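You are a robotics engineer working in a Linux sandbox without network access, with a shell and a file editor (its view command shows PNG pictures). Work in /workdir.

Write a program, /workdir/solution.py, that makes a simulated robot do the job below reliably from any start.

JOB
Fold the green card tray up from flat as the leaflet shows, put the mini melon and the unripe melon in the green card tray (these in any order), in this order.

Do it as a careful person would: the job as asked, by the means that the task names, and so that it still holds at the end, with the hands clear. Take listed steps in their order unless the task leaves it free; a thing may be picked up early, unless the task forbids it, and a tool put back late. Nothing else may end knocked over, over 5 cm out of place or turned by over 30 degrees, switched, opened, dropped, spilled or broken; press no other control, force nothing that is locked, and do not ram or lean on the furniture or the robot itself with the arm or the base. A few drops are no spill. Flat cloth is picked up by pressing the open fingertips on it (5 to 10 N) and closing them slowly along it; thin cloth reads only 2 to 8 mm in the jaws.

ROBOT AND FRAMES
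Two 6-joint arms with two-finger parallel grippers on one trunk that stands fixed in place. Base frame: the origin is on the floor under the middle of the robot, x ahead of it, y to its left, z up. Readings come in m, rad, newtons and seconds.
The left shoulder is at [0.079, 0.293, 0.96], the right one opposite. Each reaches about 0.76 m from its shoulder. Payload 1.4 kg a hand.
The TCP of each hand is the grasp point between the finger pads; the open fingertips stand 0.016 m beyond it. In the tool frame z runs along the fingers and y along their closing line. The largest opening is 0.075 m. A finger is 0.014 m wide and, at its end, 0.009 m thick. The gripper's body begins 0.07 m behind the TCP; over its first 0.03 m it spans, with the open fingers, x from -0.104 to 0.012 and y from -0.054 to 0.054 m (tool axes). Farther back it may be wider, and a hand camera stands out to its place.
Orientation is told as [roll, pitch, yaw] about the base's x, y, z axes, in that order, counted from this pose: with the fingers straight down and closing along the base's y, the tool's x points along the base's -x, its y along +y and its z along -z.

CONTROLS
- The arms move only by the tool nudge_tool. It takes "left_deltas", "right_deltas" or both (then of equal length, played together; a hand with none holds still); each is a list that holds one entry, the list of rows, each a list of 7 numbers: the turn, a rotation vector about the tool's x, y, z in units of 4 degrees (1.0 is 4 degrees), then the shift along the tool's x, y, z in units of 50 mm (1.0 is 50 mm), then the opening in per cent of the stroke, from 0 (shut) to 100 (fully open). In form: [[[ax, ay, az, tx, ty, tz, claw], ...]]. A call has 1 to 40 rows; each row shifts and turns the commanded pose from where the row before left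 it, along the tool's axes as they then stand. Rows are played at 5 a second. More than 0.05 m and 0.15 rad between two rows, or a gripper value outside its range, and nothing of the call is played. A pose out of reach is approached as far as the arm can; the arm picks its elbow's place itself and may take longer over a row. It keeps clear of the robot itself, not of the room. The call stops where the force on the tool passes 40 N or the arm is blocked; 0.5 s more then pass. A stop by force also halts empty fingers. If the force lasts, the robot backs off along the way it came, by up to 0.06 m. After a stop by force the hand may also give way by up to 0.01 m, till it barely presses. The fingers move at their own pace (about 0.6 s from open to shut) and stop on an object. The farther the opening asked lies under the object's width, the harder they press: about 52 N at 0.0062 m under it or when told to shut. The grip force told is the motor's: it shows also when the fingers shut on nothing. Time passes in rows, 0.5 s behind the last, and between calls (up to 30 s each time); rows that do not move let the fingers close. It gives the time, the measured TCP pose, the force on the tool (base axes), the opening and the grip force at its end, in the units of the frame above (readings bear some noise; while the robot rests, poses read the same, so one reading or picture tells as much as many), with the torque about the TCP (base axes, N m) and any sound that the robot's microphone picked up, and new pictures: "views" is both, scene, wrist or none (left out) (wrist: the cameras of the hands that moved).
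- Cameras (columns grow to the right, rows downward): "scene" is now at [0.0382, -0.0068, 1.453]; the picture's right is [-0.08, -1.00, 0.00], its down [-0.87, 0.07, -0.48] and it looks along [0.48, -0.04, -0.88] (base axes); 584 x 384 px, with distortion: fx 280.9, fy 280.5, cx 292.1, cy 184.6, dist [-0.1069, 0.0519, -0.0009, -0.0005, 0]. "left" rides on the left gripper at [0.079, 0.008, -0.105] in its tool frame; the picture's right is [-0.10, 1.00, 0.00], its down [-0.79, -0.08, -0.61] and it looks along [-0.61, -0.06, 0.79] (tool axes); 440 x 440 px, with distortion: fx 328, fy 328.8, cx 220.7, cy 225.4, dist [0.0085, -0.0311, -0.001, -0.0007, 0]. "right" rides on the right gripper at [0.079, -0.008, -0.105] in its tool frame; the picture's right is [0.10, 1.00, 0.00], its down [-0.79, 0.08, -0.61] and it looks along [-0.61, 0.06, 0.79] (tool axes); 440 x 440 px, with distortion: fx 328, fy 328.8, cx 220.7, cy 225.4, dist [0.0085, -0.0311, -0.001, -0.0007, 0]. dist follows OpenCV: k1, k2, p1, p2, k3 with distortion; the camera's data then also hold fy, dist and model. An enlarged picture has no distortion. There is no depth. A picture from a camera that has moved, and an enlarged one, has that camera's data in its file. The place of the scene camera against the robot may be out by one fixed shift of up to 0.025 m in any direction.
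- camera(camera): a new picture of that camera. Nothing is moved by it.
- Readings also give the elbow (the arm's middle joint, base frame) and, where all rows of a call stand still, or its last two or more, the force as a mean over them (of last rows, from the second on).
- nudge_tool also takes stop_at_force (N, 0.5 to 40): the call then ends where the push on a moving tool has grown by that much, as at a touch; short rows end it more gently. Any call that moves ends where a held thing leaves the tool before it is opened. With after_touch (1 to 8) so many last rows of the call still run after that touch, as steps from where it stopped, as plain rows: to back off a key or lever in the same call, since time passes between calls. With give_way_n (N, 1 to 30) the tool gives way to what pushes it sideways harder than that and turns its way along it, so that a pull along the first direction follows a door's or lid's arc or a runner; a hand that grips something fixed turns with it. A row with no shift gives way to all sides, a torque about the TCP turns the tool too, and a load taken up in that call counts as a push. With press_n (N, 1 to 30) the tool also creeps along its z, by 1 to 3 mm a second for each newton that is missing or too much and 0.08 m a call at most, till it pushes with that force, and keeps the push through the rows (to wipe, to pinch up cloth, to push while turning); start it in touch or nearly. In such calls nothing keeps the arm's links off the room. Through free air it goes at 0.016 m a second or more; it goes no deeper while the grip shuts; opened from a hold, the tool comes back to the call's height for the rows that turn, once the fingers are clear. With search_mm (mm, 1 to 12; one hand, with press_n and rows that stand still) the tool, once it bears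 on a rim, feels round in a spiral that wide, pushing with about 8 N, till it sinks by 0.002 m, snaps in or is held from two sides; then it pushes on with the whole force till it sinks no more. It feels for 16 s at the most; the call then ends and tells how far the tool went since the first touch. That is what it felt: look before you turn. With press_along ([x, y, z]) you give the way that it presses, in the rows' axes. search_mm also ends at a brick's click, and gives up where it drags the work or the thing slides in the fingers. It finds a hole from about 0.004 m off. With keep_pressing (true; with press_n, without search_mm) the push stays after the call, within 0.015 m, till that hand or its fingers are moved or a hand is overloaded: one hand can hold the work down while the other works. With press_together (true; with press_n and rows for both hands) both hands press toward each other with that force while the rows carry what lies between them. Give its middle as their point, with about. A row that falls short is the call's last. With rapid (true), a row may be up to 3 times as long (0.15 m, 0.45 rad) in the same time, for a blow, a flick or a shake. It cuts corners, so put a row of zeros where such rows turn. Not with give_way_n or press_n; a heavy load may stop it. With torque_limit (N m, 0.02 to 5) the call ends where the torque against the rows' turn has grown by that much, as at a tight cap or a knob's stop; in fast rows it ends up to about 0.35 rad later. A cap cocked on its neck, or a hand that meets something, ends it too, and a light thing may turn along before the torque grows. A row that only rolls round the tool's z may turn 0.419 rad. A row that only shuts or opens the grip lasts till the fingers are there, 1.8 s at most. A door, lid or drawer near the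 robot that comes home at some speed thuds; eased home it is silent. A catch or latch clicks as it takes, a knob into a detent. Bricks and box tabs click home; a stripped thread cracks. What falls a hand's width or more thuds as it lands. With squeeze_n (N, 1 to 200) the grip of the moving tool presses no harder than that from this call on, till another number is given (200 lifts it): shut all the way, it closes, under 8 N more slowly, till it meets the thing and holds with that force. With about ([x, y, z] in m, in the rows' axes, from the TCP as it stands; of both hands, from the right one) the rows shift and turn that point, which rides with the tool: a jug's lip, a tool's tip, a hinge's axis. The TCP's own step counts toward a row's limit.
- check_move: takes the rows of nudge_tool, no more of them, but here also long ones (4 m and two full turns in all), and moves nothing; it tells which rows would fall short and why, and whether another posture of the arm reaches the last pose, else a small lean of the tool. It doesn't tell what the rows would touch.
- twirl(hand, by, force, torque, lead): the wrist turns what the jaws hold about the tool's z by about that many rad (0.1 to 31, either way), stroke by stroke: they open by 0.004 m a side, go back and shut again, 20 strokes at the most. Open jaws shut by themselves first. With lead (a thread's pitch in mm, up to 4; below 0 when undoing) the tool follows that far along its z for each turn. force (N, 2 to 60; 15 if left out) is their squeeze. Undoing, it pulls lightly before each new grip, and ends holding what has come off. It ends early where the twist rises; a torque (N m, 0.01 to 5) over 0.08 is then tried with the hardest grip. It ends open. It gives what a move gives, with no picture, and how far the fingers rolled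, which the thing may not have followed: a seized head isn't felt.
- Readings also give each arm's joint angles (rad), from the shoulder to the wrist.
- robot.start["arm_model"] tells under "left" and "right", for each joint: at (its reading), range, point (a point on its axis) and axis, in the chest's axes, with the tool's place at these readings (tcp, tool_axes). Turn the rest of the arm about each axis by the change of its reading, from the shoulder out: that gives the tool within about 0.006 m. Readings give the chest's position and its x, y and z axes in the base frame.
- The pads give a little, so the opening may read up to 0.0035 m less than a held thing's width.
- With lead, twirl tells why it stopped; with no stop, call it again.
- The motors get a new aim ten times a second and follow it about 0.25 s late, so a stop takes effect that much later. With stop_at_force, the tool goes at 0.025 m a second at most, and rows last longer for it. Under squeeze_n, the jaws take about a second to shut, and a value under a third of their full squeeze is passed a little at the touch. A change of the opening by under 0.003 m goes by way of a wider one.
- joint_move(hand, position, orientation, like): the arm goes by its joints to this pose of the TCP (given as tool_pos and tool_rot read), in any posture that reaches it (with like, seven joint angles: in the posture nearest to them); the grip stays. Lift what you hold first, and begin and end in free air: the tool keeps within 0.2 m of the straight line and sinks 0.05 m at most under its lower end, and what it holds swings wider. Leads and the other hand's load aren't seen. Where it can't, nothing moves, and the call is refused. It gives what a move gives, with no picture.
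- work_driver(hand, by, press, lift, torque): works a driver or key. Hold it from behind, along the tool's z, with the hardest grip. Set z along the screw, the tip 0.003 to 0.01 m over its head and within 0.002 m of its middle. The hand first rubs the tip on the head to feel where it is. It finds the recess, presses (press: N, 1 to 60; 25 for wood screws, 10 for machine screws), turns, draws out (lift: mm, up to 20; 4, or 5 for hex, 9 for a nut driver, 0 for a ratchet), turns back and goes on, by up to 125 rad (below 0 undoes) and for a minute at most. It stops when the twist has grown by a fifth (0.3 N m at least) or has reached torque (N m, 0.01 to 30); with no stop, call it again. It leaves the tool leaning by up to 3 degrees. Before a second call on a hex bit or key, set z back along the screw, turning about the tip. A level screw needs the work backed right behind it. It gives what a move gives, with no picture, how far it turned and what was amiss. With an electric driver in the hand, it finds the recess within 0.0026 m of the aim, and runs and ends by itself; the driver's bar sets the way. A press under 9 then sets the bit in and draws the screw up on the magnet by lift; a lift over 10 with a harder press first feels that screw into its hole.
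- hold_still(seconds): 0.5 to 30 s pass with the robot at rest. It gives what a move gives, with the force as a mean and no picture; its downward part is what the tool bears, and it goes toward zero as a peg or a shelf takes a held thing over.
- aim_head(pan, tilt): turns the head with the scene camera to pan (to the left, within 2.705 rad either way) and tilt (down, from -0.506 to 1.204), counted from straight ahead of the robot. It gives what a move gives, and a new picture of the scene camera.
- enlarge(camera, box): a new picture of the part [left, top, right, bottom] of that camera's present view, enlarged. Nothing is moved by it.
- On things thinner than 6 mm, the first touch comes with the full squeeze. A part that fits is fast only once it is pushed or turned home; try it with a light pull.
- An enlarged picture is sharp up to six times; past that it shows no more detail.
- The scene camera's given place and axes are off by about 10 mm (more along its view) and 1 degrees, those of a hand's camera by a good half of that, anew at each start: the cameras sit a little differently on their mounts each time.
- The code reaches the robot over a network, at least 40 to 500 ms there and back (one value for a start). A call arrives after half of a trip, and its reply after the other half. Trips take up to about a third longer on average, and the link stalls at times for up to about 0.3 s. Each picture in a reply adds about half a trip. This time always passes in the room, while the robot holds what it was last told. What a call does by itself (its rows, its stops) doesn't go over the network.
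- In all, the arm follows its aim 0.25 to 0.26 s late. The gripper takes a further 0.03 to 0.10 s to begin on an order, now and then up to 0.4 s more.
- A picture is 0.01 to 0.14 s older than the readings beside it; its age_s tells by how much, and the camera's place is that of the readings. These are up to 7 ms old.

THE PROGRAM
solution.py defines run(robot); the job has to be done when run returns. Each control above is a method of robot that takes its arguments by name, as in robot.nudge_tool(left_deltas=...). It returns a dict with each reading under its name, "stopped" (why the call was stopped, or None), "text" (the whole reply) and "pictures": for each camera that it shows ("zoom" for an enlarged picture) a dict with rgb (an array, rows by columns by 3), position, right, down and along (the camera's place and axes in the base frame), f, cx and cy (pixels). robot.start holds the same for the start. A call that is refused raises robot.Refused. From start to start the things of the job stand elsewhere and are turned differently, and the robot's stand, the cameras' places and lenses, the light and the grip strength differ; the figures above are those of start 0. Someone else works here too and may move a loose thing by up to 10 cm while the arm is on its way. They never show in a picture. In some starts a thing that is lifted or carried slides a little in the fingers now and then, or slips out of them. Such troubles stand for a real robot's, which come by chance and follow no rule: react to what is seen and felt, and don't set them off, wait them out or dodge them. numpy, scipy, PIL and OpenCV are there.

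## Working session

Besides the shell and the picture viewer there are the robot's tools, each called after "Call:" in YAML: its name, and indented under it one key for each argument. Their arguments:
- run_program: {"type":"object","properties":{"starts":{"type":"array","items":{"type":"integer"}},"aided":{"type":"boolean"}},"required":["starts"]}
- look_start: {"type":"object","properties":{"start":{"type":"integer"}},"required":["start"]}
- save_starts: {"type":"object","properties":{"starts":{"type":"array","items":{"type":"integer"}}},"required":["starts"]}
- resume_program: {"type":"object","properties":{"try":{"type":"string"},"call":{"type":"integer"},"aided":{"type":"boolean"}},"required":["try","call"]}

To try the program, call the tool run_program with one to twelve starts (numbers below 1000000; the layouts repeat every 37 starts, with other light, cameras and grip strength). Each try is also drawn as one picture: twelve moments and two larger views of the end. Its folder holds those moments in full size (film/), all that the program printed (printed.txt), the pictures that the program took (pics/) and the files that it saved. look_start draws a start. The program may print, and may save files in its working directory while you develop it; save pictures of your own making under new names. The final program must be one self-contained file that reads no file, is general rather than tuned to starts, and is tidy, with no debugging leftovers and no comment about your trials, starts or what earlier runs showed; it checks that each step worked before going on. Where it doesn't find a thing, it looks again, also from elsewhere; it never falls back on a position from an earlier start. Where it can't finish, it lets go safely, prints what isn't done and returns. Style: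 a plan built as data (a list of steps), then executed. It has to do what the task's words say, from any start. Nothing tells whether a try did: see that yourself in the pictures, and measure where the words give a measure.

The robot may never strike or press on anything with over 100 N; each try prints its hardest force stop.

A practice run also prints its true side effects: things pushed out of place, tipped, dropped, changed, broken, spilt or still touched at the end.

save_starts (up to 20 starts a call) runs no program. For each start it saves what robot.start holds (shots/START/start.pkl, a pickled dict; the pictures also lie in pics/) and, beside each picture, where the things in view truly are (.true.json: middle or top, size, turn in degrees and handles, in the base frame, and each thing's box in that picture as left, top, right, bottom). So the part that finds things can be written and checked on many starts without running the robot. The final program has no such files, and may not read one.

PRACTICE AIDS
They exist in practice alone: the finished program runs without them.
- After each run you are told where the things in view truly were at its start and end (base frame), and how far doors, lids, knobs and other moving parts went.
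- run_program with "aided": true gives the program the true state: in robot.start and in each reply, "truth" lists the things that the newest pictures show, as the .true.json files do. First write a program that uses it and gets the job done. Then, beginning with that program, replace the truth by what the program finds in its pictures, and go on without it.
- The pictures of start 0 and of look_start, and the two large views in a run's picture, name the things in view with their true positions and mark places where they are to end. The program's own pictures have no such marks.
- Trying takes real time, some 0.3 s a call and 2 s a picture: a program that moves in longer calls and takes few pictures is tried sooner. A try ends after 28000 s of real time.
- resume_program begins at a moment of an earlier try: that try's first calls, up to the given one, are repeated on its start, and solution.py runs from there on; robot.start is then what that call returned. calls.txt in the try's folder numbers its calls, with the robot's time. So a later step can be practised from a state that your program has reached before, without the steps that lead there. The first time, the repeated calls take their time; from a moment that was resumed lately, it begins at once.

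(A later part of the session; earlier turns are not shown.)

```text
truly, at the start (base frame, m): green card tray middle [0.393, 0.092, 0.741], turned -30.0 degrees; mini melon middle [0.802, -0.215, 0.772], turned 111.0 degrees; green card tray inside top [0.395, 0.095, 0.743], turned -30.0 degrees; unripe melon middle [0.709, -0.25, 0.772], turned -69.0 degrees; green card tray left front ear middle [0.212, 0.081, 0.741], turned to 0.0 degrees (shut 90.0, open 0.0); green card tray left outer wall middle [0.259, 0.169, 0.741], turned to 0.0 degrees (shut 90.0, open 0.0); green card tray front wall middle [0.343, 0.004, 0.741], turned to 0.0 degrees (shut 90.0, open 0.0); green card tray left wall top middle [0.228, 0.187, 0.741], turned to 0.0 degrees (shut 90.0, open 0.0); green card tray left inner wall middle [0.199, 0.204, 0.741], turned to 0.0 degrees (shut 90.0, open 0.0); green card tray left back ear middle [0.312, 0.253, 0.741], turned to 0.0 degrees (shut 90.0, open 0.0); green card tray back wall middle [0.443, 0.179, 0.741], turned to 0.0 degrees (shut 90.0, open 0.0); green card tray right front ear middle [0.474, -0.07, 0.741], turned to 0.0 degrees (shut 90.0, open 0.0); green card tray right outer wall middle [0.527, 0.014, 0.741], turned to 0.0 degrees (shut 90.0, open 0.0); green card tray right wall top middle [0.557, -0.003, 0.741], turned to 0.0 degrees (shut 90.0, open 0.0); green card tray right back ear middle [0.573, 0.102, 0.741], turned to 0.0 degrees (shut 90.0, open 0.0); green card tray right inner wall middle [0.587, -0.02, 0.741], turned to 0.0 degrees (shut 90.0, open 0.0)
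truly, at the end (base frame, m): green card tray middle [0.382, 0.041, 0.741], turned -84.0 degrees; mini melon middle [0.397, 0.104, 0.769], turned -12.0 degrees; green card tray inside top [0.386, 0.042, 0.743], turned -84.0 degrees; unripe melon middle [0.391, -0.025, 0.77], turned 119.0 degrees; green card tray right wall top middle [0.395, -0.078, 0.804], turned to 91.5 degrees (shut 90.0, open 0.0); leaflet middle [0.55, 0.432, 0.873], turned -43.0 degrees; green card tray right outer wall middle [0.396, -0.081, 0.773], turned to 89.6 degrees (shut 90.0, open 0.0); green card tray right inner wall middle [0.395, -0.074, 0.773], turned to 87.8 degrees (shut 90.0, open 0.0); green card tray left wall top middle [0.368, 0.161, 0.805], turned to 88.1 degrees (shut 90.0, open 0.0); green card tray right back ear middle [0.434, -0.073, 0.773], turned to 89.6 degrees (shut 90.0, open 0.0); green card tray left outer wall middle [0.368, 0.164, 0.773], turned to 89.5 degrees (shut 90.0, open 0.0); green card tray left front ear middle [0.33, 0.157, 0.772], turned to 89.6 degrees (shut 90.0, open 0.0); green card tray left inner wall middle [0.369, 0.157, 0.774], turned to 91.2 degrees (shut 90.0, open 0.0); green card tray front wall middle [0.313, 0.034, 0.773], turned to 89.1 degrees (shut 90.0, open 0.0)
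truly, parts that move: green card tray left front ear turns from 90 (shut) to 0 (open) degrees: 0 at the start, -42 to 162.2 on the way, 89.6 at the end; green card tray left outer wall turns from 90 (shut) to 0 (open) degrees: 0 at the start, 0 to 90.4 on the way, 89.5 at the end; green card tray front wall turns from 90 (shut) to 0 (open) degrees: 0 at the start, 0 to 150.4 on the way, 89.1 at the end; green card tray left wall top turns from 90 (shut) to 0 (open) degrees: 0 at the start, -1.6 to 98.3 on the way, 88.1 at the end; green card tray left inner wall turns from 90 (shut) to 0 (open) degrees: 0 at the start, -1.1 to 108.7 on the way, 91.2 at the end; green card tray left back ear turns from 90 (shut) to 0 (open) degrees: 0 at the start, -30 to 154 on the way, 89.6 at the end; green card tray back wall turns from 90 (shut) to 0 (open) degrees: 0 at the start, 0 to 147.5 on the way, 87.2 at the end; green card tray right front ear turns from 90 (shut) to 0 (open) degrees: 0 at the start, -40.5 to 157.2 on the way, 89.6 at the end

start 128: the program ran to its end; ended at 1150 s after 578 calls; force stops 0; side effects: none; picture: runs/056_start128/film.png
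truly, at the start (base frame, m): green card tray middle [0.363, 0.018, 0.741], turned -58.0 degrees; mini melon middle [0.769, -0.203, 0.772], turned 69.0 degrees; green card tray inside top [0.366, 0.02, 0.743], turned -58.0 degrees; unripe melon middle [0.677, -0.166, 0.772], turned -111.0 degrees; green card tray left inner wall middle [0.243, 0.207, 0.741], turned to 0.0 degrees (shut 90.0, open 0.0); green card tray left wall top middle [0.261, 0.178, 0.741], turned to 0.0 degrees (shut 90.0, open 0.0); green card tray left outer wall middle [0.28, 0.149, 0.741], turned to 0.0 degrees (shut 90.0, open 0.0); green card tray left front ear middle [0.198, 0.092, 0.741], turned to 0.0 degrees (shut 90.0, open 0.0); green card tray left back ear middle [0.366, 0.199, 0.741], turned to 0.0 degrees (shut 90.0, open 0.0); green card tray right front ear middle [0.36, -0.163, 0.741], turned to 0.0 degrees (shut 90.0, open 0.0); green card tray right wall top middle [0.465, -0.142, 0.741], turned to 0.0 degrees (shut 90.0, open 0.0); green card tray right outer wall middle [0.446, -0.113, 0.741], turned to 0.0 degrees (shut 90.0, open 0.0); green card tray right inner wall middle [0.483, -0.171, 0.741], turned to 0.0 degrees (shut 90.0, open 0.0); green card tray front wall middle [0.278, -0.036, 0.741], turned to 0.0 degrees (shut 90.0, open 0.0); green card tray back wall middle [0.448, 0.072, 0.741], turned to 0.0 degrees (shut 90.0, open 0.0); green card tray right back ear middle [0.528, -0.056, 0.741], turned to 0.0 degrees (shut 90.0, open 0.0)
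truly, at the end (base frame, m): green card tray middle [0.395, 0.063, 0.741], turned -77.0 degrees; mini melon middle [0.381, 0.11, 0.77], turned 72.0 degrees; green card tray inside top [0.399, 0.064, 0.743], turned -77.0 degrees; unripe melon middle [0.409, 0.015, 0.77], turned -97.0 degrees; green card tray right wall top middle [0.421, -0.055, 0.805], turned to 90.0 degrees (shut 90.0, open 0.0); green card tray left wall top middle [0.369, 0.18, 0.805], turned to 81.8 degrees (shut 90.0, open 0.0); green card tray right front ear middle [0.383, -0.063, 0.774], turned to 89.6 degrees (shut 90.0, open 0.0); green card tray right outer wall middle [0.422, -0.058, 0.773], turned to 89.6 degrees (shut 90.0, open 0.0); green card tray right inner wall middle [0.421, -0.051, 0.773], turned to 89.3 degrees (shut 90.0, open 0.0); green card tray left outer wall middle [0.368, 0.183, 0.773], turned to 89.6 degrees (shut 90.0, open 0.0); green card tray left front ear middle [0.33, 0.171, 0.774], turned to 89.7 degrees (shut 90.0, open 0.0); green card tray left inner wall middle [0.369, 0.176, 0.774], turned to 97.5 degrees (shut 90.0, open 0.0); leaflet middle [0.591, 0.29, 0.873], turned -60.0 degrees
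truly, parts that move: green card tray left inner wall turns from 90 (shut) to 0 (open) degrees: 0 at the start, -0.5 to 110 on the way, 97.5 at the end; green card tray left wall top turns from 90 (shut) to 0 (open) degrees: 0 at the start, 0 to 99 on the way, 81.8 at the end; green card tray left outer wall turns from 90 (shut) to 0 (open) degrees: 0 at the start, -0.2 to 90.6 on the way, 89.6 at the end; green card tray left front ear turns from 90 (shut) to 0 (open) degrees: 0 at the start, -25.1 to 159.6 on the way, 89.7 at the end; green card tray left back ear turns from 90 (shut) to 0 (open) degrees: 0 at the start, -46.8 to 165 on the way, 89.7 at the end; green card tray right front ear turns from 90 (shut) to 0 (open) degrees: 0 at the start, -19.2 to 162 on the way, 89.6 at the end; green card tray right wall top turns from 90 (shut) to 0 (open) degrees: 0 at the start, -0.8 to 98.8 on the way, 90 at the end; green card tray right outer wall turns from 90 (shut) to 0 (open) degrees: 0 at the start, 0 to 90.6 on the way, 89.6 at the end

start 114: the program ran to its end; ended at 1136 s after 584 calls; force stops 0; side effects: none; picture: runs/056_start114/film.png
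truly, at the start (base frame, m): green card tray middle [0.418, 0.214, 0.741], turned -51.0 degrees; mini melon middle [0.522, -0.119, 0.772], turned -49.0 degrees; green card tray inside top [0.421, 0.217, 0.743], turned -51.0 degrees; unripe melon middle [0.599, -0.055, 0.772], turned 131.0 degrees; green card tray left outer wall middle [0.32, 0.334, 0.741], turned to 0.0 degrees (shut 90.0, open 0.0); green card tray left wall top middle [0.297, 0.361, 0.741], turned to 0.0 degrees (shut 90.0, open 0.0); green card tray left back ear middle [0.399, 0.394, 0.741], turned to 0.0 degrees (shut 90.0, open 0.0); green card tray left inner wall middle [0.276, 0.387, 0.741], turned to 0.0 degrees (shut 90.0, open 0.0); green card tray front wall middle [0.34, 0.15, 0.741], turned to 0.0 degrees (shut 90.0, open 0.0); green card tray back wall middle [0.496, 0.278, 0.741], turned to 0.0 degrees (shut 90.0, open 0.0); leaflet middle [0.565, 0.459, 0.873], turned -44.0 degrees; green card tray right outer wall middle [0.517, 0.095, 0.741], turned to 0.0 degrees (shut 90.0, open 0.0); green card tray right front ear middle [0.438, 0.035, 0.741], turned to 0.0 degrees (shut 90.0, open 0.0); green card tray right back ear middle [0.591, 0.161, 0.741], turned to 0.0 degrees (shut 90.0, open 0.0); green card tray right wall top middle [0.539, 0.068, 0.741], turned to 0.0 degrees (shut 90.0, open 0.0); green card tray right inner wall middle [0.561, 0.041, 0.741], turned to 0.0 degrees (shut 90.0, open 0.0)
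truly, at the end (base frame, m): green card tray middle [0.345, 0.095, 0.741], turned -97.0 degrees; mini melon middle [0.345, 0.035, 0.77], turned 84.0 degrees; green card tray inside top [0.349, 0.094, 0.743], turned -97.0 degrees; unripe melon middle [0.354, 0.155, 0.77], turned 83.0 degrees; green card tray left wall top middle [0.359, 0.214, 0.804], turned to 90.7 degrees (shut 90.0, open 0.0); leaflet middle [0.565, 0.459, 0.873], turned -44.0 degrees; green card tray left outer wall middle [0.36, 0.218, 0.773], turned to 89.6 degrees (shut 90.0, open 0.0); green card tray left inner wall middle [0.359, 0.21, 0.773], turned to 88.7 degrees (shut 90.0, open 0.0); green card tray right wall top middle [0.331, -0.025, 0.805], turned to 86.1 degrees (shut 90.0, open 0.0); green card tray right outer wall middle [0.331, -0.028, 0.773], turned to 89.6 degrees (shut 90.0, open 0.0); green card tray right inner wall middle [0.332, -0.021, 0.774], turned to 93.3 degrees (shut 90.0, open 0.0); green card tray front wall middle [0.277, 0.103, 0.773], turned to 91.0 degrees (shut 90.0, open 0.0)
truly, parts that move: green card tray left outer wall turns from 90 (shut) to 0 (open) degrees: 0 at the start, -0.7 to 90.5 on the way, 89.6 at the end; green card tray left wall top turns from 90 (shut) to 0 (open) degrees: 0 at the start, -0.7 to 99 on the way, 90.7 at the end; green card tray left back ear turns from 90 (shut) to 0 (open) degrees: 0 at the start, -48.8 to 162.7 on the way, 90 at the end; green card tray left inner wall turns from 90 (shut) to 0 (open) degrees: 0 at the start, -0.4 to 110.2 on the way, 88.7 at the end; green card tray front wall turns from 90 (shut) to 0 (open) degrees: 0 at the start, 0 to 156.7 on the way, 91 at the end; green card tray back wall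 turns from 90 (shut) to 0 (open) degrees: 0 at the start, 0 to 152.1 on the way, 90.7 at the end; green card tray right outer wall turns from 90 (shut) to 0 (open) degrees: 0 at the start, 0 to 90.5 on the way, 89.6 at the end; green card tray right front ear turns from 90 (shut) to 0 (open) degrees: 0 at the start, -64.1 to 156.4 on the way, 89.6 at the end

start 123: the program ran to its end; ended at 1177 s after 566 calls; force stops 0; side effects: none; picture: runs/056_start123/film.png
truly, at the start (base frame, m): green card tray middle [0.329, 0.086, 0.741], turned -38.0 degrees; mini melon middle [0.695, -0.039, 0.772], turned -166.0 degrees; green card tray inside top [0.332, 0.089, 0.743], turned -38.0 degrees; unripe melon middle [0.717, -0.135, 0.772], turned 14.0 degrees; green card tray left outer wall middle [0.207, 0.18, 0.741], turned to 0.0 degrees (shut 90.0, open 0.0); green card tray back wall middle [0.391, 0.165, 0.741], turned to 0.0 degrees (shut 90.0, open 0.0); green card tray left back ear middle [0.271, 0.257, 0.741], turned to 0.0 degrees (shut 90.0, open 0.0); green card tray right front ear middle [0.388, -0.085, 0.741], turned to 0.0 degrees (shut 90.0, open 0.0); green card tray left wall top middle [0.179, 0.202, 0.741], turned to 0.0 degrees (shut 90.0, open 0.0); green card tray front wall middle [0.268, 0.006, 0.741], turned to 0.0 degrees (shut 90.0, open 0.0); green card tray left inner wall middle [0.152, 0.223, 0.741], turned to 0.0 degrees (shut 90.0, open 0.0); green card tray right outer wall middle [0.452, -0.009, 0.741], turned to 0.0 degrees (shut 90.0, open 0.0); green card tray right wall top middle [0.48, -0.03, 0.741], turned to 0.0 degrees (shut 90.0, open 0.0); green card tray right back ear middle [0.51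, 0.072, 0.741], turned to 0.0 degrees (shut 90.0, open 0.0); green card tray right inner wall middle [0.507, -0.051, 0.741], turned to 0.0 degrees (shut 90.0, open 0.0); leaflet middle [0.543, 0.374, 0.873], turned -51.0 degrees
truly, at the end (base frame, m): green card tray middle [0.388, 0.004, 0.741], turned -95.0 degrees; mini melon middle [0.392, -0.047, 0.77], turned -92.0 degrees; green card tray inside top [0.392, 0.004, 0.743], turned -95.0 degrees; unripe melon middle [0.377, 0.053, 0.77], turned 16.0 degrees; green card tray right wall top middle [0.378, -0.116, 0.805], turned to 90.2 degrees (shut 90.0, open 0.0); leaflet middle [0.543, 0.374, 0.873], turned -51.0 degrees; green card tray right outer wall middle [0.378, -0.119, 0.773], turned to 89.6 degrees (shut 90.0, open 0.0); green card tray right inner wall middle [0.379, -0.112, 0.773], turned to 89.2 degrees (shut 90.0, open 0.0); green card tray left wall top middle [0.398, 0.124, 0.804], turned to 90.9 degrees (shut 90.0, open 0.0); green card tray front wall middle [0.32, 0.01, 0.773], turned to 90.8 degrees (shut 90.0, open 0.0); green card tray left outer wall middle [0.398, 0.127, 0.773], turned to 89.6 degrees (shut 90.0, open 0.0); green card tray left inner wall middle [0.398, 0.12, 0.773], turned to 88.4 degrees (shut 90.0, open 0.0); green card tray back wall middle [0.456, -0.001, 0.773], turned to 91.1 degrees (shut 90.0, open 0.0)
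truly, parts that move: green card tray left outer wall turns from 90 (shut) to 0 (open) degrees: 0 at the start, -0.6 to 90.5 on the way, 89.6 at the end; green card tray back wall turns from 90 (shut) to 0 (open) degrees: 0 at the start, 0 to 159.8 on the way, 91.1 at the end; green card tray left back ear turns from 90 (shut) to 0 (open) degrees: 0 at the start, -74 to 154.5 on the way, 89.6 at the end; green card tray right front ear turns from 90 (shut) to 0 (open) degrees: 0 at the start, -48.3 to 161.4 on the way, 89.8 at the end; green card tray left wall top turns from 90 (shut) to 0 (open) degrees: 0 at the start, -0.7 to 98.8 on the way, 90.9 at the end; green card tray front wall turns from 90 (shut) to 0 (open) degrees: 0 at the start, 0 to 152.9 on the way, 90.8 at the end; green card tray left inner wall turns from 90 (shut) to 0 (open) degrees: 0 at the start, -0.3 to 109.7 on the way, 88.4 at the end; green card tray right outer wall turns from 90 (shut) to 0 (open) degrees: 0 at the start, 0 to 90.6 on the way, 89.6 at the end

start 131: the program ran to its end; ended at 1546 s after 685 calls; force stops 0; side effects: none; picture: runs/056_start131/film.png
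truly, at the start (base frame, m): green card tray middle [0.383, 0.185, 0.741], turned -40.0 degrees; mini melon middle [0.698, -0.182, 0.772], turned 89.0 degrees; green card tray inside top [0.386, 0.188, 0.743], turned -40.0 degrees; unripe melon middle [0.599, -0.179, 0.772], turned -91.0 degrees; green card tray front wall middle [0.319, 0.108, 0.741], turned to 0.0 degrees (shut 90.0, open 0.0); green card tray left front ear middle [0.204, 0.207, 0.741], turned to 0.0 degrees (shut 90.0, open 0.0); green card tray left outer wall middle [0.265, 0.285, 0.741], turned to 0.0 degrees (shut 90.0, open 0.0); green card tray left wall top middle [0.238, 0.308, 0.741], turned to 0.0 degrees (shut 90.0, open 0.0); green card tray back wall middle [0.448, 0.262, 0.741], turned to 0.0 degrees (shut 90.0, open 0.0); green card tray right front ear middle [0.435, 0.012, 0.741], turned to 0.0 degrees (shut 90.0, open 0.0); green card tray left inner wall middle [0.212, 0.33, 0.741], turned to 0.0 degrees (shut 90.0, open 0.0); green card tray right outer wall middle [0.502, 0.085, 0.741], turned to 0.0 degrees (shut 90.0, open 0.0); green card tray left back ear middle [0.332, 0.358, 0.741], turned to 0.0 degrees (shut 90.0, open 0.0); green card tray right wall top middle [0.529, 0.063, 0.741], turned to 0.0 degrees (shut 90.0, open 0.0); green card tray right back ear middle [0.563, 0.164, 0.741], turned to 0.0 degrees (shut 90.0, open 0.0); green card tray right inner wall middle [0.555, 0.041, 0.741], turned to 0.0 degrees (shut 90.0, open 0.0)
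truly, at the end (base frame, m): green card tray middle [0.397, 0.068, 0.741], turned -99.0 degrees; mini melon middle [0.698, -0.182, 0.772], turned 89.0 degrees; green card tray inside top [0.401, 0.067, 0.743], turned -99.0 degrees; unripe melon middle [0.599, -0.179, 0.772], turned -91.0 degrees; green card tray right inner wall middle [0.375, -0.067, 0.814], turned to 65.0 degrees (shut 90.0, open 0.0); green card tray right wall top middle [0.371, -0.093, 0.794], turned to 31.3 degrees (shut 90.0, open 0.0); green card tray left inner wall middle [0.434, 0.289, 0.742], turned to 0.1 degrees (shut 90.0, open 0.0); green card tray right outer wall middle [0.374, -0.073, 0.766], turned to 51.6 degrees (shut 90.0, open 0.0); green card tray left front ear middle [0.38, 0.19, 0.771], turned to 93.2 degrees (shut 90.0, open 0.0); green card tray left wall top middle [0.429, 0.255, 0.742], turned to 0.3 degrees (shut 90.0, open 0.0); green card tray right back ear middle [0.415, -0.057, 0.772], turned to 89.5 degrees (shut 90.0, open 0.0); leaflet middle [0.612, 0.326, 0.873], turned -54.0 degrees; green card tray left outer wall middle [0.423, 0.22, 0.742], turned to 0.3 degrees (shut 90.0, open 0.0); green card tray left back ear middle [0.454, 0.178, 0.772], turned to 92.4 degrees (shut 90.0, open 0.0); green card tray front wall middle [0.33, 0.079, 0.773], turned to 91.0 degrees (shut 90.0, open 0.0)
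truly, parts that move: green card tray front wall turns from 90 (shut) to 0 (open) degrees: 0 at the start, 0 to 156.4 on the way, 91 at the end; green card tray left front ear turns from 90 (shut) to 0 (open) degrees: 0 at the start, -63.1 to 158.1 on the way, 93.2 at the end; green card tray left outer wall turns from 90 (shut) to 0 (open) degrees: 0 at the start, -1 to 0.7 on the way, 0.3 at the end; green card tray left wall top turns from 90 (shut) to 0 (open) degrees: 0 at the start, -0.3 to 1.2 on the way, 0.3 at the end; green card tray back wall turns from 90 (shut) to 0 (open) degrees: 0 at the start, 0 to 153.4 on the way, 90.1 at the end; green card tray right front ear turns from 90 (shut) to 0 (open) degrees: 0 at the start, -62.3 to 166.6 on the way, 88.3 at the end; green card tray left inner wall turns from 90 (shut) to 0 (open) degrees: 0 at the start, -0.2 to 0.9 on the way, 0.1 at the end; green card tray right outer wall turns from 90 (shut) to 0 (open) degrees: 0 at the start, 0 to 90.4 on the way, 51.6 at the end

start 139: the program ran to its end; ended at 1194 s after 575 calls; force stops 0; side effects: none; picture: runs/056_start139/film.png
truly, at the start (base frame, m): green card tray middle [0.43, 0.0, 0.741], turned -40.0 degrees; mini melon middle [0.751, -0.248, 0.772], turned 9.0 degrees; green card tray inside top [0.432, 0.003, 0.743], turned -40.0 degrees; unripe melon middle [0.738, -0.15, 0.772], turned -171.0 degrees; green card tray left wall top middle [0.285, 0.122, 0.741], turned to 0.0 degrees (shut 90.0, open 0.0); green card tray left outer wall middle [0.311, 0.1, 0.741], turned to 0.0 degrees (shut 90.0, open 0.0); green card tray left front ear middle [0.25, 0.021, 0.741], turned to 0.0 degrees (shut 90.0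, open 0.0); green card tray left inner wall middle [0.258, 0.144, 0.741], turned to 0.0 degrees (shut 90.0, open 0.0); green card tray left back ear middle [0.378, 0.173, 0.741], turned to 0.0 degrees (shut 90.0, open 0.0); green card tray front wall middle [0.365, -0.077, 0.741], turned to 0.0 degrees (shut 90.0, open 0.0); green card tray back wall middle [0.495, 0.077, 0.741], turned to 0.0 degrees (shut 90.0, open 0.0); green card tray right front ear middle [0.481, -0.173, 0.741], turned to 0.0 degrees (shut 90.0, open 0.0); green card tray right outer wall middle [0.548, -0.1, 0.741], turned to 0.0 degrees (shut 90.0, open 0.0); green card tray right back ear middle [0.609, -0.022, 0.741], turned to 0.0 degrees (shut 90.0, open 0.0)
truly, at the end (base frame, m): green card tray middle [0.449, 0.001, 0.741], turned -89.0 degrees; mini melon middle [0.438, 0.055, 0.77], turned 7.0 degrees; green card tray inside top [0.453, 0.001, 0.743], turned -89.0 degrees; unripe melon middle [0.444, -0.056, 0.77], turned -82.0 degrees; green card tray right wall top middle [0.452, -0.12, 0.805], turned to 88.2 degrees (shut 90.0, open 0.0); green card tray right outer wall middle [0.452, -0.123, 0.773], turned to 89.6 degrees (shut 90.0, open 0.0); green card tray right inner wall middle [0.452, -0.116, 0.774], turned to 91.2 degrees (shut 90.0, open 0.0); green card tray left wall top middle [0.447, 0.121, 0.805], turned to 87.9 degrees (shut 90.0, open 0.0); green card tray front wall middle [0.38, -0.001, 0.773], turned to 89.5 degrees (shut 90.0, open 0.0); green card tray left front ear middle [0.409, 0.12, 0.772], turned to 89.6 degrees (shut 90.0, open 0.0); green card tray left outer wall middle [0.447, 0.124, 0.773], turned to 89.6 degrees (shut 90.0, open 0.0); green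 card tray left inner wall middle [0.447, 0.117, 0.774], turned to 91.4 degrees (shut 90.0, open 0.0); green card tray left back ear middle [0.484, 0.121, 0.771], turned to 90.0 degrees (shut 90.0, open 0.0)
truly, parts that move: green card tray left wall top turns from 90 (shut) to 0 (open) degrees: 0 at the start, -1.4 to 98 on the way, 87.9 at the end; green card tray left outer wall turns from 90 (shut) to 0 (open) degrees: 0 at the start, 0 to 90.4 on the way, 89.6 at the end; green card tray left front ear turns from 90 (shut) to 0 (open) degrees: 0 at the start, -42.3 to 153.7 on the way, 89.6 at the end; green card tray left inner wall turns from 90 (shut) to 0 (open) degrees: 0 at the start, -1 to 109.7 on the way, 91.4 at the end; green card tray left back ear turns from 90 (shut) to 0 (open) degrees: 0 at the start, -33.9 to 161 on the way, 90 at the end; green card tray front wall turns from 90 (shut) to 0 (open) degrees: 0 at the start, 0 to 150.4 on the way, 89.5 at the end; green card tray back wall turns from 90 (shut) to 0 (open) degrees: 0 at the start, 0 to 148.4 on the way, 91.1 at the end; green card tray right front ear turns from 90 (shut) to 0 (open) degrees: 0 at the start, -39.5 to 163.1 on the way, 89.8 at the end
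```

```bash
cd /workdir; cat mock_all.txt | cut -c1-220 | tail -60; cat top.txt | head -20; wc -l src/*.py; nproc
```

```text
0 (0.282,0.058,-44)  721s cpu 254 costs 2 1 2 3 1 2 1 2 0 0 1 0 0 1 to (0.402,0.058,-44) W ; to (0.402,-0.002,-94)  ; MOCK roll m 661.0 ; MOCK roll m 677.0
2 (0.429,0.118,-56)  705s cpu 255 costs 1 1 2 3 1 2 2 2 0 0 1 0 0 1 to (0.369,0.118,-56) W ; to (0.369,0.088,-86) W
4 (0.295,0.093,-48)  726s cpu 159 costs 1 1 2 3 1 2 1 2 1 0 1 0 0 1 to (0.385,0.123,-48) W ; to (0.355,0.093,-68) W ; to (0.385,0.063,-88) W ; MOCK roll u 683.0
5 (0.314,0.112,-33)  752s cpu 141 costs 3 1 2 3 1 2 1 3 0 0 1 0 1 1 to (0.386,0.124,-33) W ; to (0.326,0.034,-73) W ; to (0.386,-0.026,-93)  ; MOCK roll m 690.0 ; MOCK roll m 706.0
7 (0.395,0.134,-67)  717s cpu 97 costs 2 2 2 3 1 2 1 3 1 0 1 0 0 1 to (0.365,0.074,-67) W ; to (0.395,0.044,-87) W
9 (0.438,0.131,-44)  713s cpu 175 costs 2 1 2 3 1 2 1 2 0 0 1 0 0 1 to (0.408,0.131,-44) W ; to (0.408,0.101,-84) W
15 (0.472,0.010,-48)  745s cpu 173 costs 2 1 2 3 1 2 1 3 0 0 1 0 1 1 to (0.382,0.070,-48) W ; to (0.352,0.070,-68) W ; to (0.382,0.010,-88) W ; MOCK roll u 697.0
16 (0.316,0.059,-63)  720s cpu 140 costs 2 5 4 3 1 2 1 3 1 0 1 0 0 1 to (0.316,0.089,-83) W ; to (0.376,-0.001,-93) 
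18 (0.357,0.153,-55)  761s cpu 98 costs 1 1 2 3 2 2 1 2 0 0 1 0 0 1 to (0.417,0.183,-55) W ; to (0.417,0.063,-65) W ; to (0.417,0.063,-85) W ; MOCK roll m 700.0 ; MOCK roll m 718.0
top - 23:23:27 up  6:55,  0 users,  load average: 10.00, 11.92, 7.69
Tasks: 123 total, 6 running, 117 sleep, 0 d-sleep, 0 stopped, 0 zombie
%Cpu(s): 76.6 us,  2.1 sy, 21.3 ni,  0.0 id,  0.0 wa,  0.0 hi,  0.0 si,  0.0 st 
MiB Mem :   3991.8 total,   2058.1 free,   1687.5 used,    482.4 buff/cache     
MiB Swap:      0.0 total,      0.0 free,      0.0 used.   2304.3 avail Mem 

  PID USER      PR  NI    VIRT    RES    SHR S  %CPU  %MEM     TIME+ COMMAND
 7523 agent     20   0  548288 160112  60888 R  52.4   3.9   1:37.10 python3.13
 7499 agent     20   0  547568 160008  60844 R  38.1   3.9   1:35.39 python3.13
 7551 agent     20   0  545828 157644  60824 R  33.3   3.9   1:09.93 python3.13
 7439 agent     39  19  479528  93612  23248 R  23.8   2.3   2:04.94 python3.13
 7438 agent     39  19  483696  97852  23268 R  19.0   2.4   2:05.69 python3.13
 7535 agent     20   0  542504 154496  60808 S  14.3   3.8   1:08.04 python3.13
 7381 root      20   0       0      0      0 I   4.8   0.0   0:11.50 kdamond.0
 7474 agent     20   0   19316  15704   8764 S   4.8   0.4   0:01.63 python3.13
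   233 src/a_arm.py
   110 src/b_tray.py
   107 src/c_rig.py
   518 src/d_plan.py
   504 src/e_see.py
   625 src/f_steps.py
   139 src/g_run.py
  2236 total
2
```

```bash
cd /workdir; python3 tr.py 056 124,121 | cut -c1-240
```

```text
--- 124
survey (.306,.146,-57) W1,-2 share .92 10mm scene [-7 -1 -16 -12 -13 -1] mounts {'l': [-9.0, -2.0, -3.0], 'r': [2.0, 6.0, 2.0]}; melons m [.557 -.155 .771] off [9 2 -1] 0 u [.562 -.056 .772] off [9 2 -0] 0; leaflet [.417 .278] 42 [-.006 -.0
#23 31s lift far W; hold [45 -15] l at [51 129 -5] z(-.13,.10) x-179; at edge 2 dz 1 True l [53 136 2] F[2 6 5] w.0; lifted l [54 117 42] F[4 10 -2] w.0 (.298,.147,-58) W0,37 ; SEE l (.305,.145,-57) W2,12 [+1 E2,-1]
#46 103s lift near W; hold [86 24] r at [71 -135 3] z(-.25,-.10) x179; at edge 4 dz 2 True r [73 -140 7] F[0 -10 -1] w.0; lifted r [73 -119 52] F[2 -11 0] w.0 (.298,.146,-58) W49,13 ; SEE r (.304,.145,-57) W20,11
#74 151s fold near W; hold [48 23] r at [90 -132 7] z(-.37,.09) x-178; pushed r [98 -109 47] F[1 -23 7] w.0 (.298,.145,-58) W61,13 ; STOP #97 stopped in row 5 (right hand): arm was blocked (hand on something outside); comman; !! right hand 
#108 207s fold near W; aim l E---12; aim r E---12; hold [48 10] r at [90 -128 19] z(-.36,.22) x-175; pushed r [95 -109 46] F[4 -22 11] w.0 (.298,.144,-57) W61,13 ; STOP #125 row4 r 40N; !! right hand was stopped: row4 r 40N; SEE l (.306,.14
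#136 254s fold near W; aim l E---12; aim r E---12; hold [48 10] r at [90 -127 21] z(-.36,.22) x-175; pushed r [94 -109 46] F[2 -21 11] w.1 (.298,.144,-57) W61,13 ; STOP #153 row5 r 40N; !! right hand was stopped: row5 r 40N; SEE l (.306,.14
#164 301s fold near W; aim l E---12; aim r E---12; hold [47 11] r at [90 -127 21] z(-.36,.22) x-175; pushed r [94 -109 45] F[4 -23 11] w.0 (.298,.144,-57) W61,13 ; STOP #181 row5 r 42N; !! right hand was stopped: row5 r 42N; SEE l (.306,.14
--- 121
survey (.445,.220,-100) W1,-3 [+1 E-1,-1] share .89 21mm scene [-23 11 -27 -2 9 21] mounts {'l': [.0, .0, .0], 'r': [-7.0, 2.0, 3.0]}; melons m [.438 -.286 .771] off [-8 4 -1] 2 u [.5 -.209 .771] off [-9 4 -1] 2; leaflet [.779 .289] 8 False
#23 drag to (.415,.130,-100) ; SEE l (.413,.136,-99) W1,-3 s.80W off 19mm
#36 104s lift far W; aim l s.59W off 19mm W+-4; hold [86 -24] l at [79 127 11] z(.25,.10) x-2; at edge 8 dz 5 False l [82 128 3] F[-3 3 5] w.0; lifted l [81 72 43] F[1 7 -2] w.0 (.431,.135,-100) W0,0 ; SEE l (.415,.137,-99) W2,28 [-1 E3,0] 
#67 157s turn blank aslant; aim r W++29; aim l s.75W off 18mm W++30; hold [40 1] l at [-135 117 14] z(.17,.10) x15; pushed l [-140 115 13] F[0 3 -2] w.2 (.431,.135,-100) W0,0 ; SEE l (.416,.135,-99) W3,30 [-1 E2,1] s.69W off 18mm W++30
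#98 206s turn blank aslant; aim r W-+4 W++29; aim l s.73W off 15mm W-+4 W++29; hold [41 -2] l at [-136 120 13] z(.17,.10) x-164; pushed l [-142 117 13] F[1 4 -1] w.2 (.431,.135,-100) W0,0 ; SEE l (.416,.137,-99) W4,30 [-1 E2,1] [+1 E0,1 O2 
#127 256s turn blank aslant; aim r W-+4 W++29; aim l s.75W off 18mm W-+5 W++30; hold [41 -0] l at [-135 117 14] z(.17,.10) x15; pushed l [-140 116 14] F[2 3 -2] w.0 (.432,.135,-100) W0,0 ; SEE l (.416,.136,-99) W5,29 [-1 E2,1] [+1 E0,2] s.6
#158 drag to (.386,.076,-99) W; aim l W-+6 W++29; SEE l (.385,.073,-98) W6,-1 [+1 E0,1 O2 I0(t-0)] s.84W off 18mm W-+6
#177 366s lift near W; aim r W-+5; aim l s.65W off 19mm W-+6 W+-4; hold [42 -0] l at [-26 -137 7] z(.25,-.10) x2; at edge 40 dz 1 False l [-21 -107 10] F[-0 -1 -2] w.1; SEE l (.384,.075,-98) W15,-4 [+1 E1,1 O3 I0(t-0)] s.73W off 18mm W-+15 
#206 418s lift far W; aim r W-+14 W+-4; aim l s.66W off 18mm W-+14 W+-4; hold [1 -24] l at [-24 127 10] z(.13,.10) x-1; at edge 6 dz 4 False l [-22 130 1] F[-1 4 5] w.0; lifted l [-23 71 40] F[1 5 -1] w.0 (.401,.073,-99) W0,0 ; SEE l (.389,
#239 478s lift far W; aim l s.63W off 17mm W-+12 W+-5; hold [1 -23] l at [-24 127 10] z(.13,.10) x-1; at edge 11 dz 4 False l [-22 126 1] F[0 4 4] w.0; lifted l [-23 67 40] F[-1 5 -2] w.0 (.402,.074,-98) W0,0 ; SEE l (.390,.076,-98) W11,-5 
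#260 510s lift far W; aim l s.64W off 16mm W-+13 W+-5 E+-+4; hold [2 -23] l at [-24 127 10] z(.13,.10) x-1; at edge 8 dz 4 False l [-22 128 1] F[-2 3 6] w.1; lifted l [-24 70 41] F[1 6 -2] w.1 (.404,.074,-98) W0,0 ; SEE l (.392,.076,-98) W1
#281 542s lift far W; aim l s.63W off 16mm W-+13 W+-5 E+-+5; hold [2 -23] l at [-24 127 10] z(.13,.10) x-1; at edge 6 dz 4 False l [-22 130 1] F[-1 7 5] w.0; lifted l [-23 71 41] F[1 4 -1] w.0 (.405,.074,-98) W0,0 ; SEE l (.393,.077,-98) W1
#302 573s lift far W; aim l s.64W off 17mm W-+13 W+-4 E+-+6; hold [1 -23] l at [-24 127 10] z(.13,.10) x-1; at edge 13 dz 4 False l [-22 123 2] F[-1 7 5] w.1; lifted l [-23 64 40] F[1 5 -1] w.1 (.406,.074,-98) W0,0 ; SEE l (.394,.077,-98) W
```

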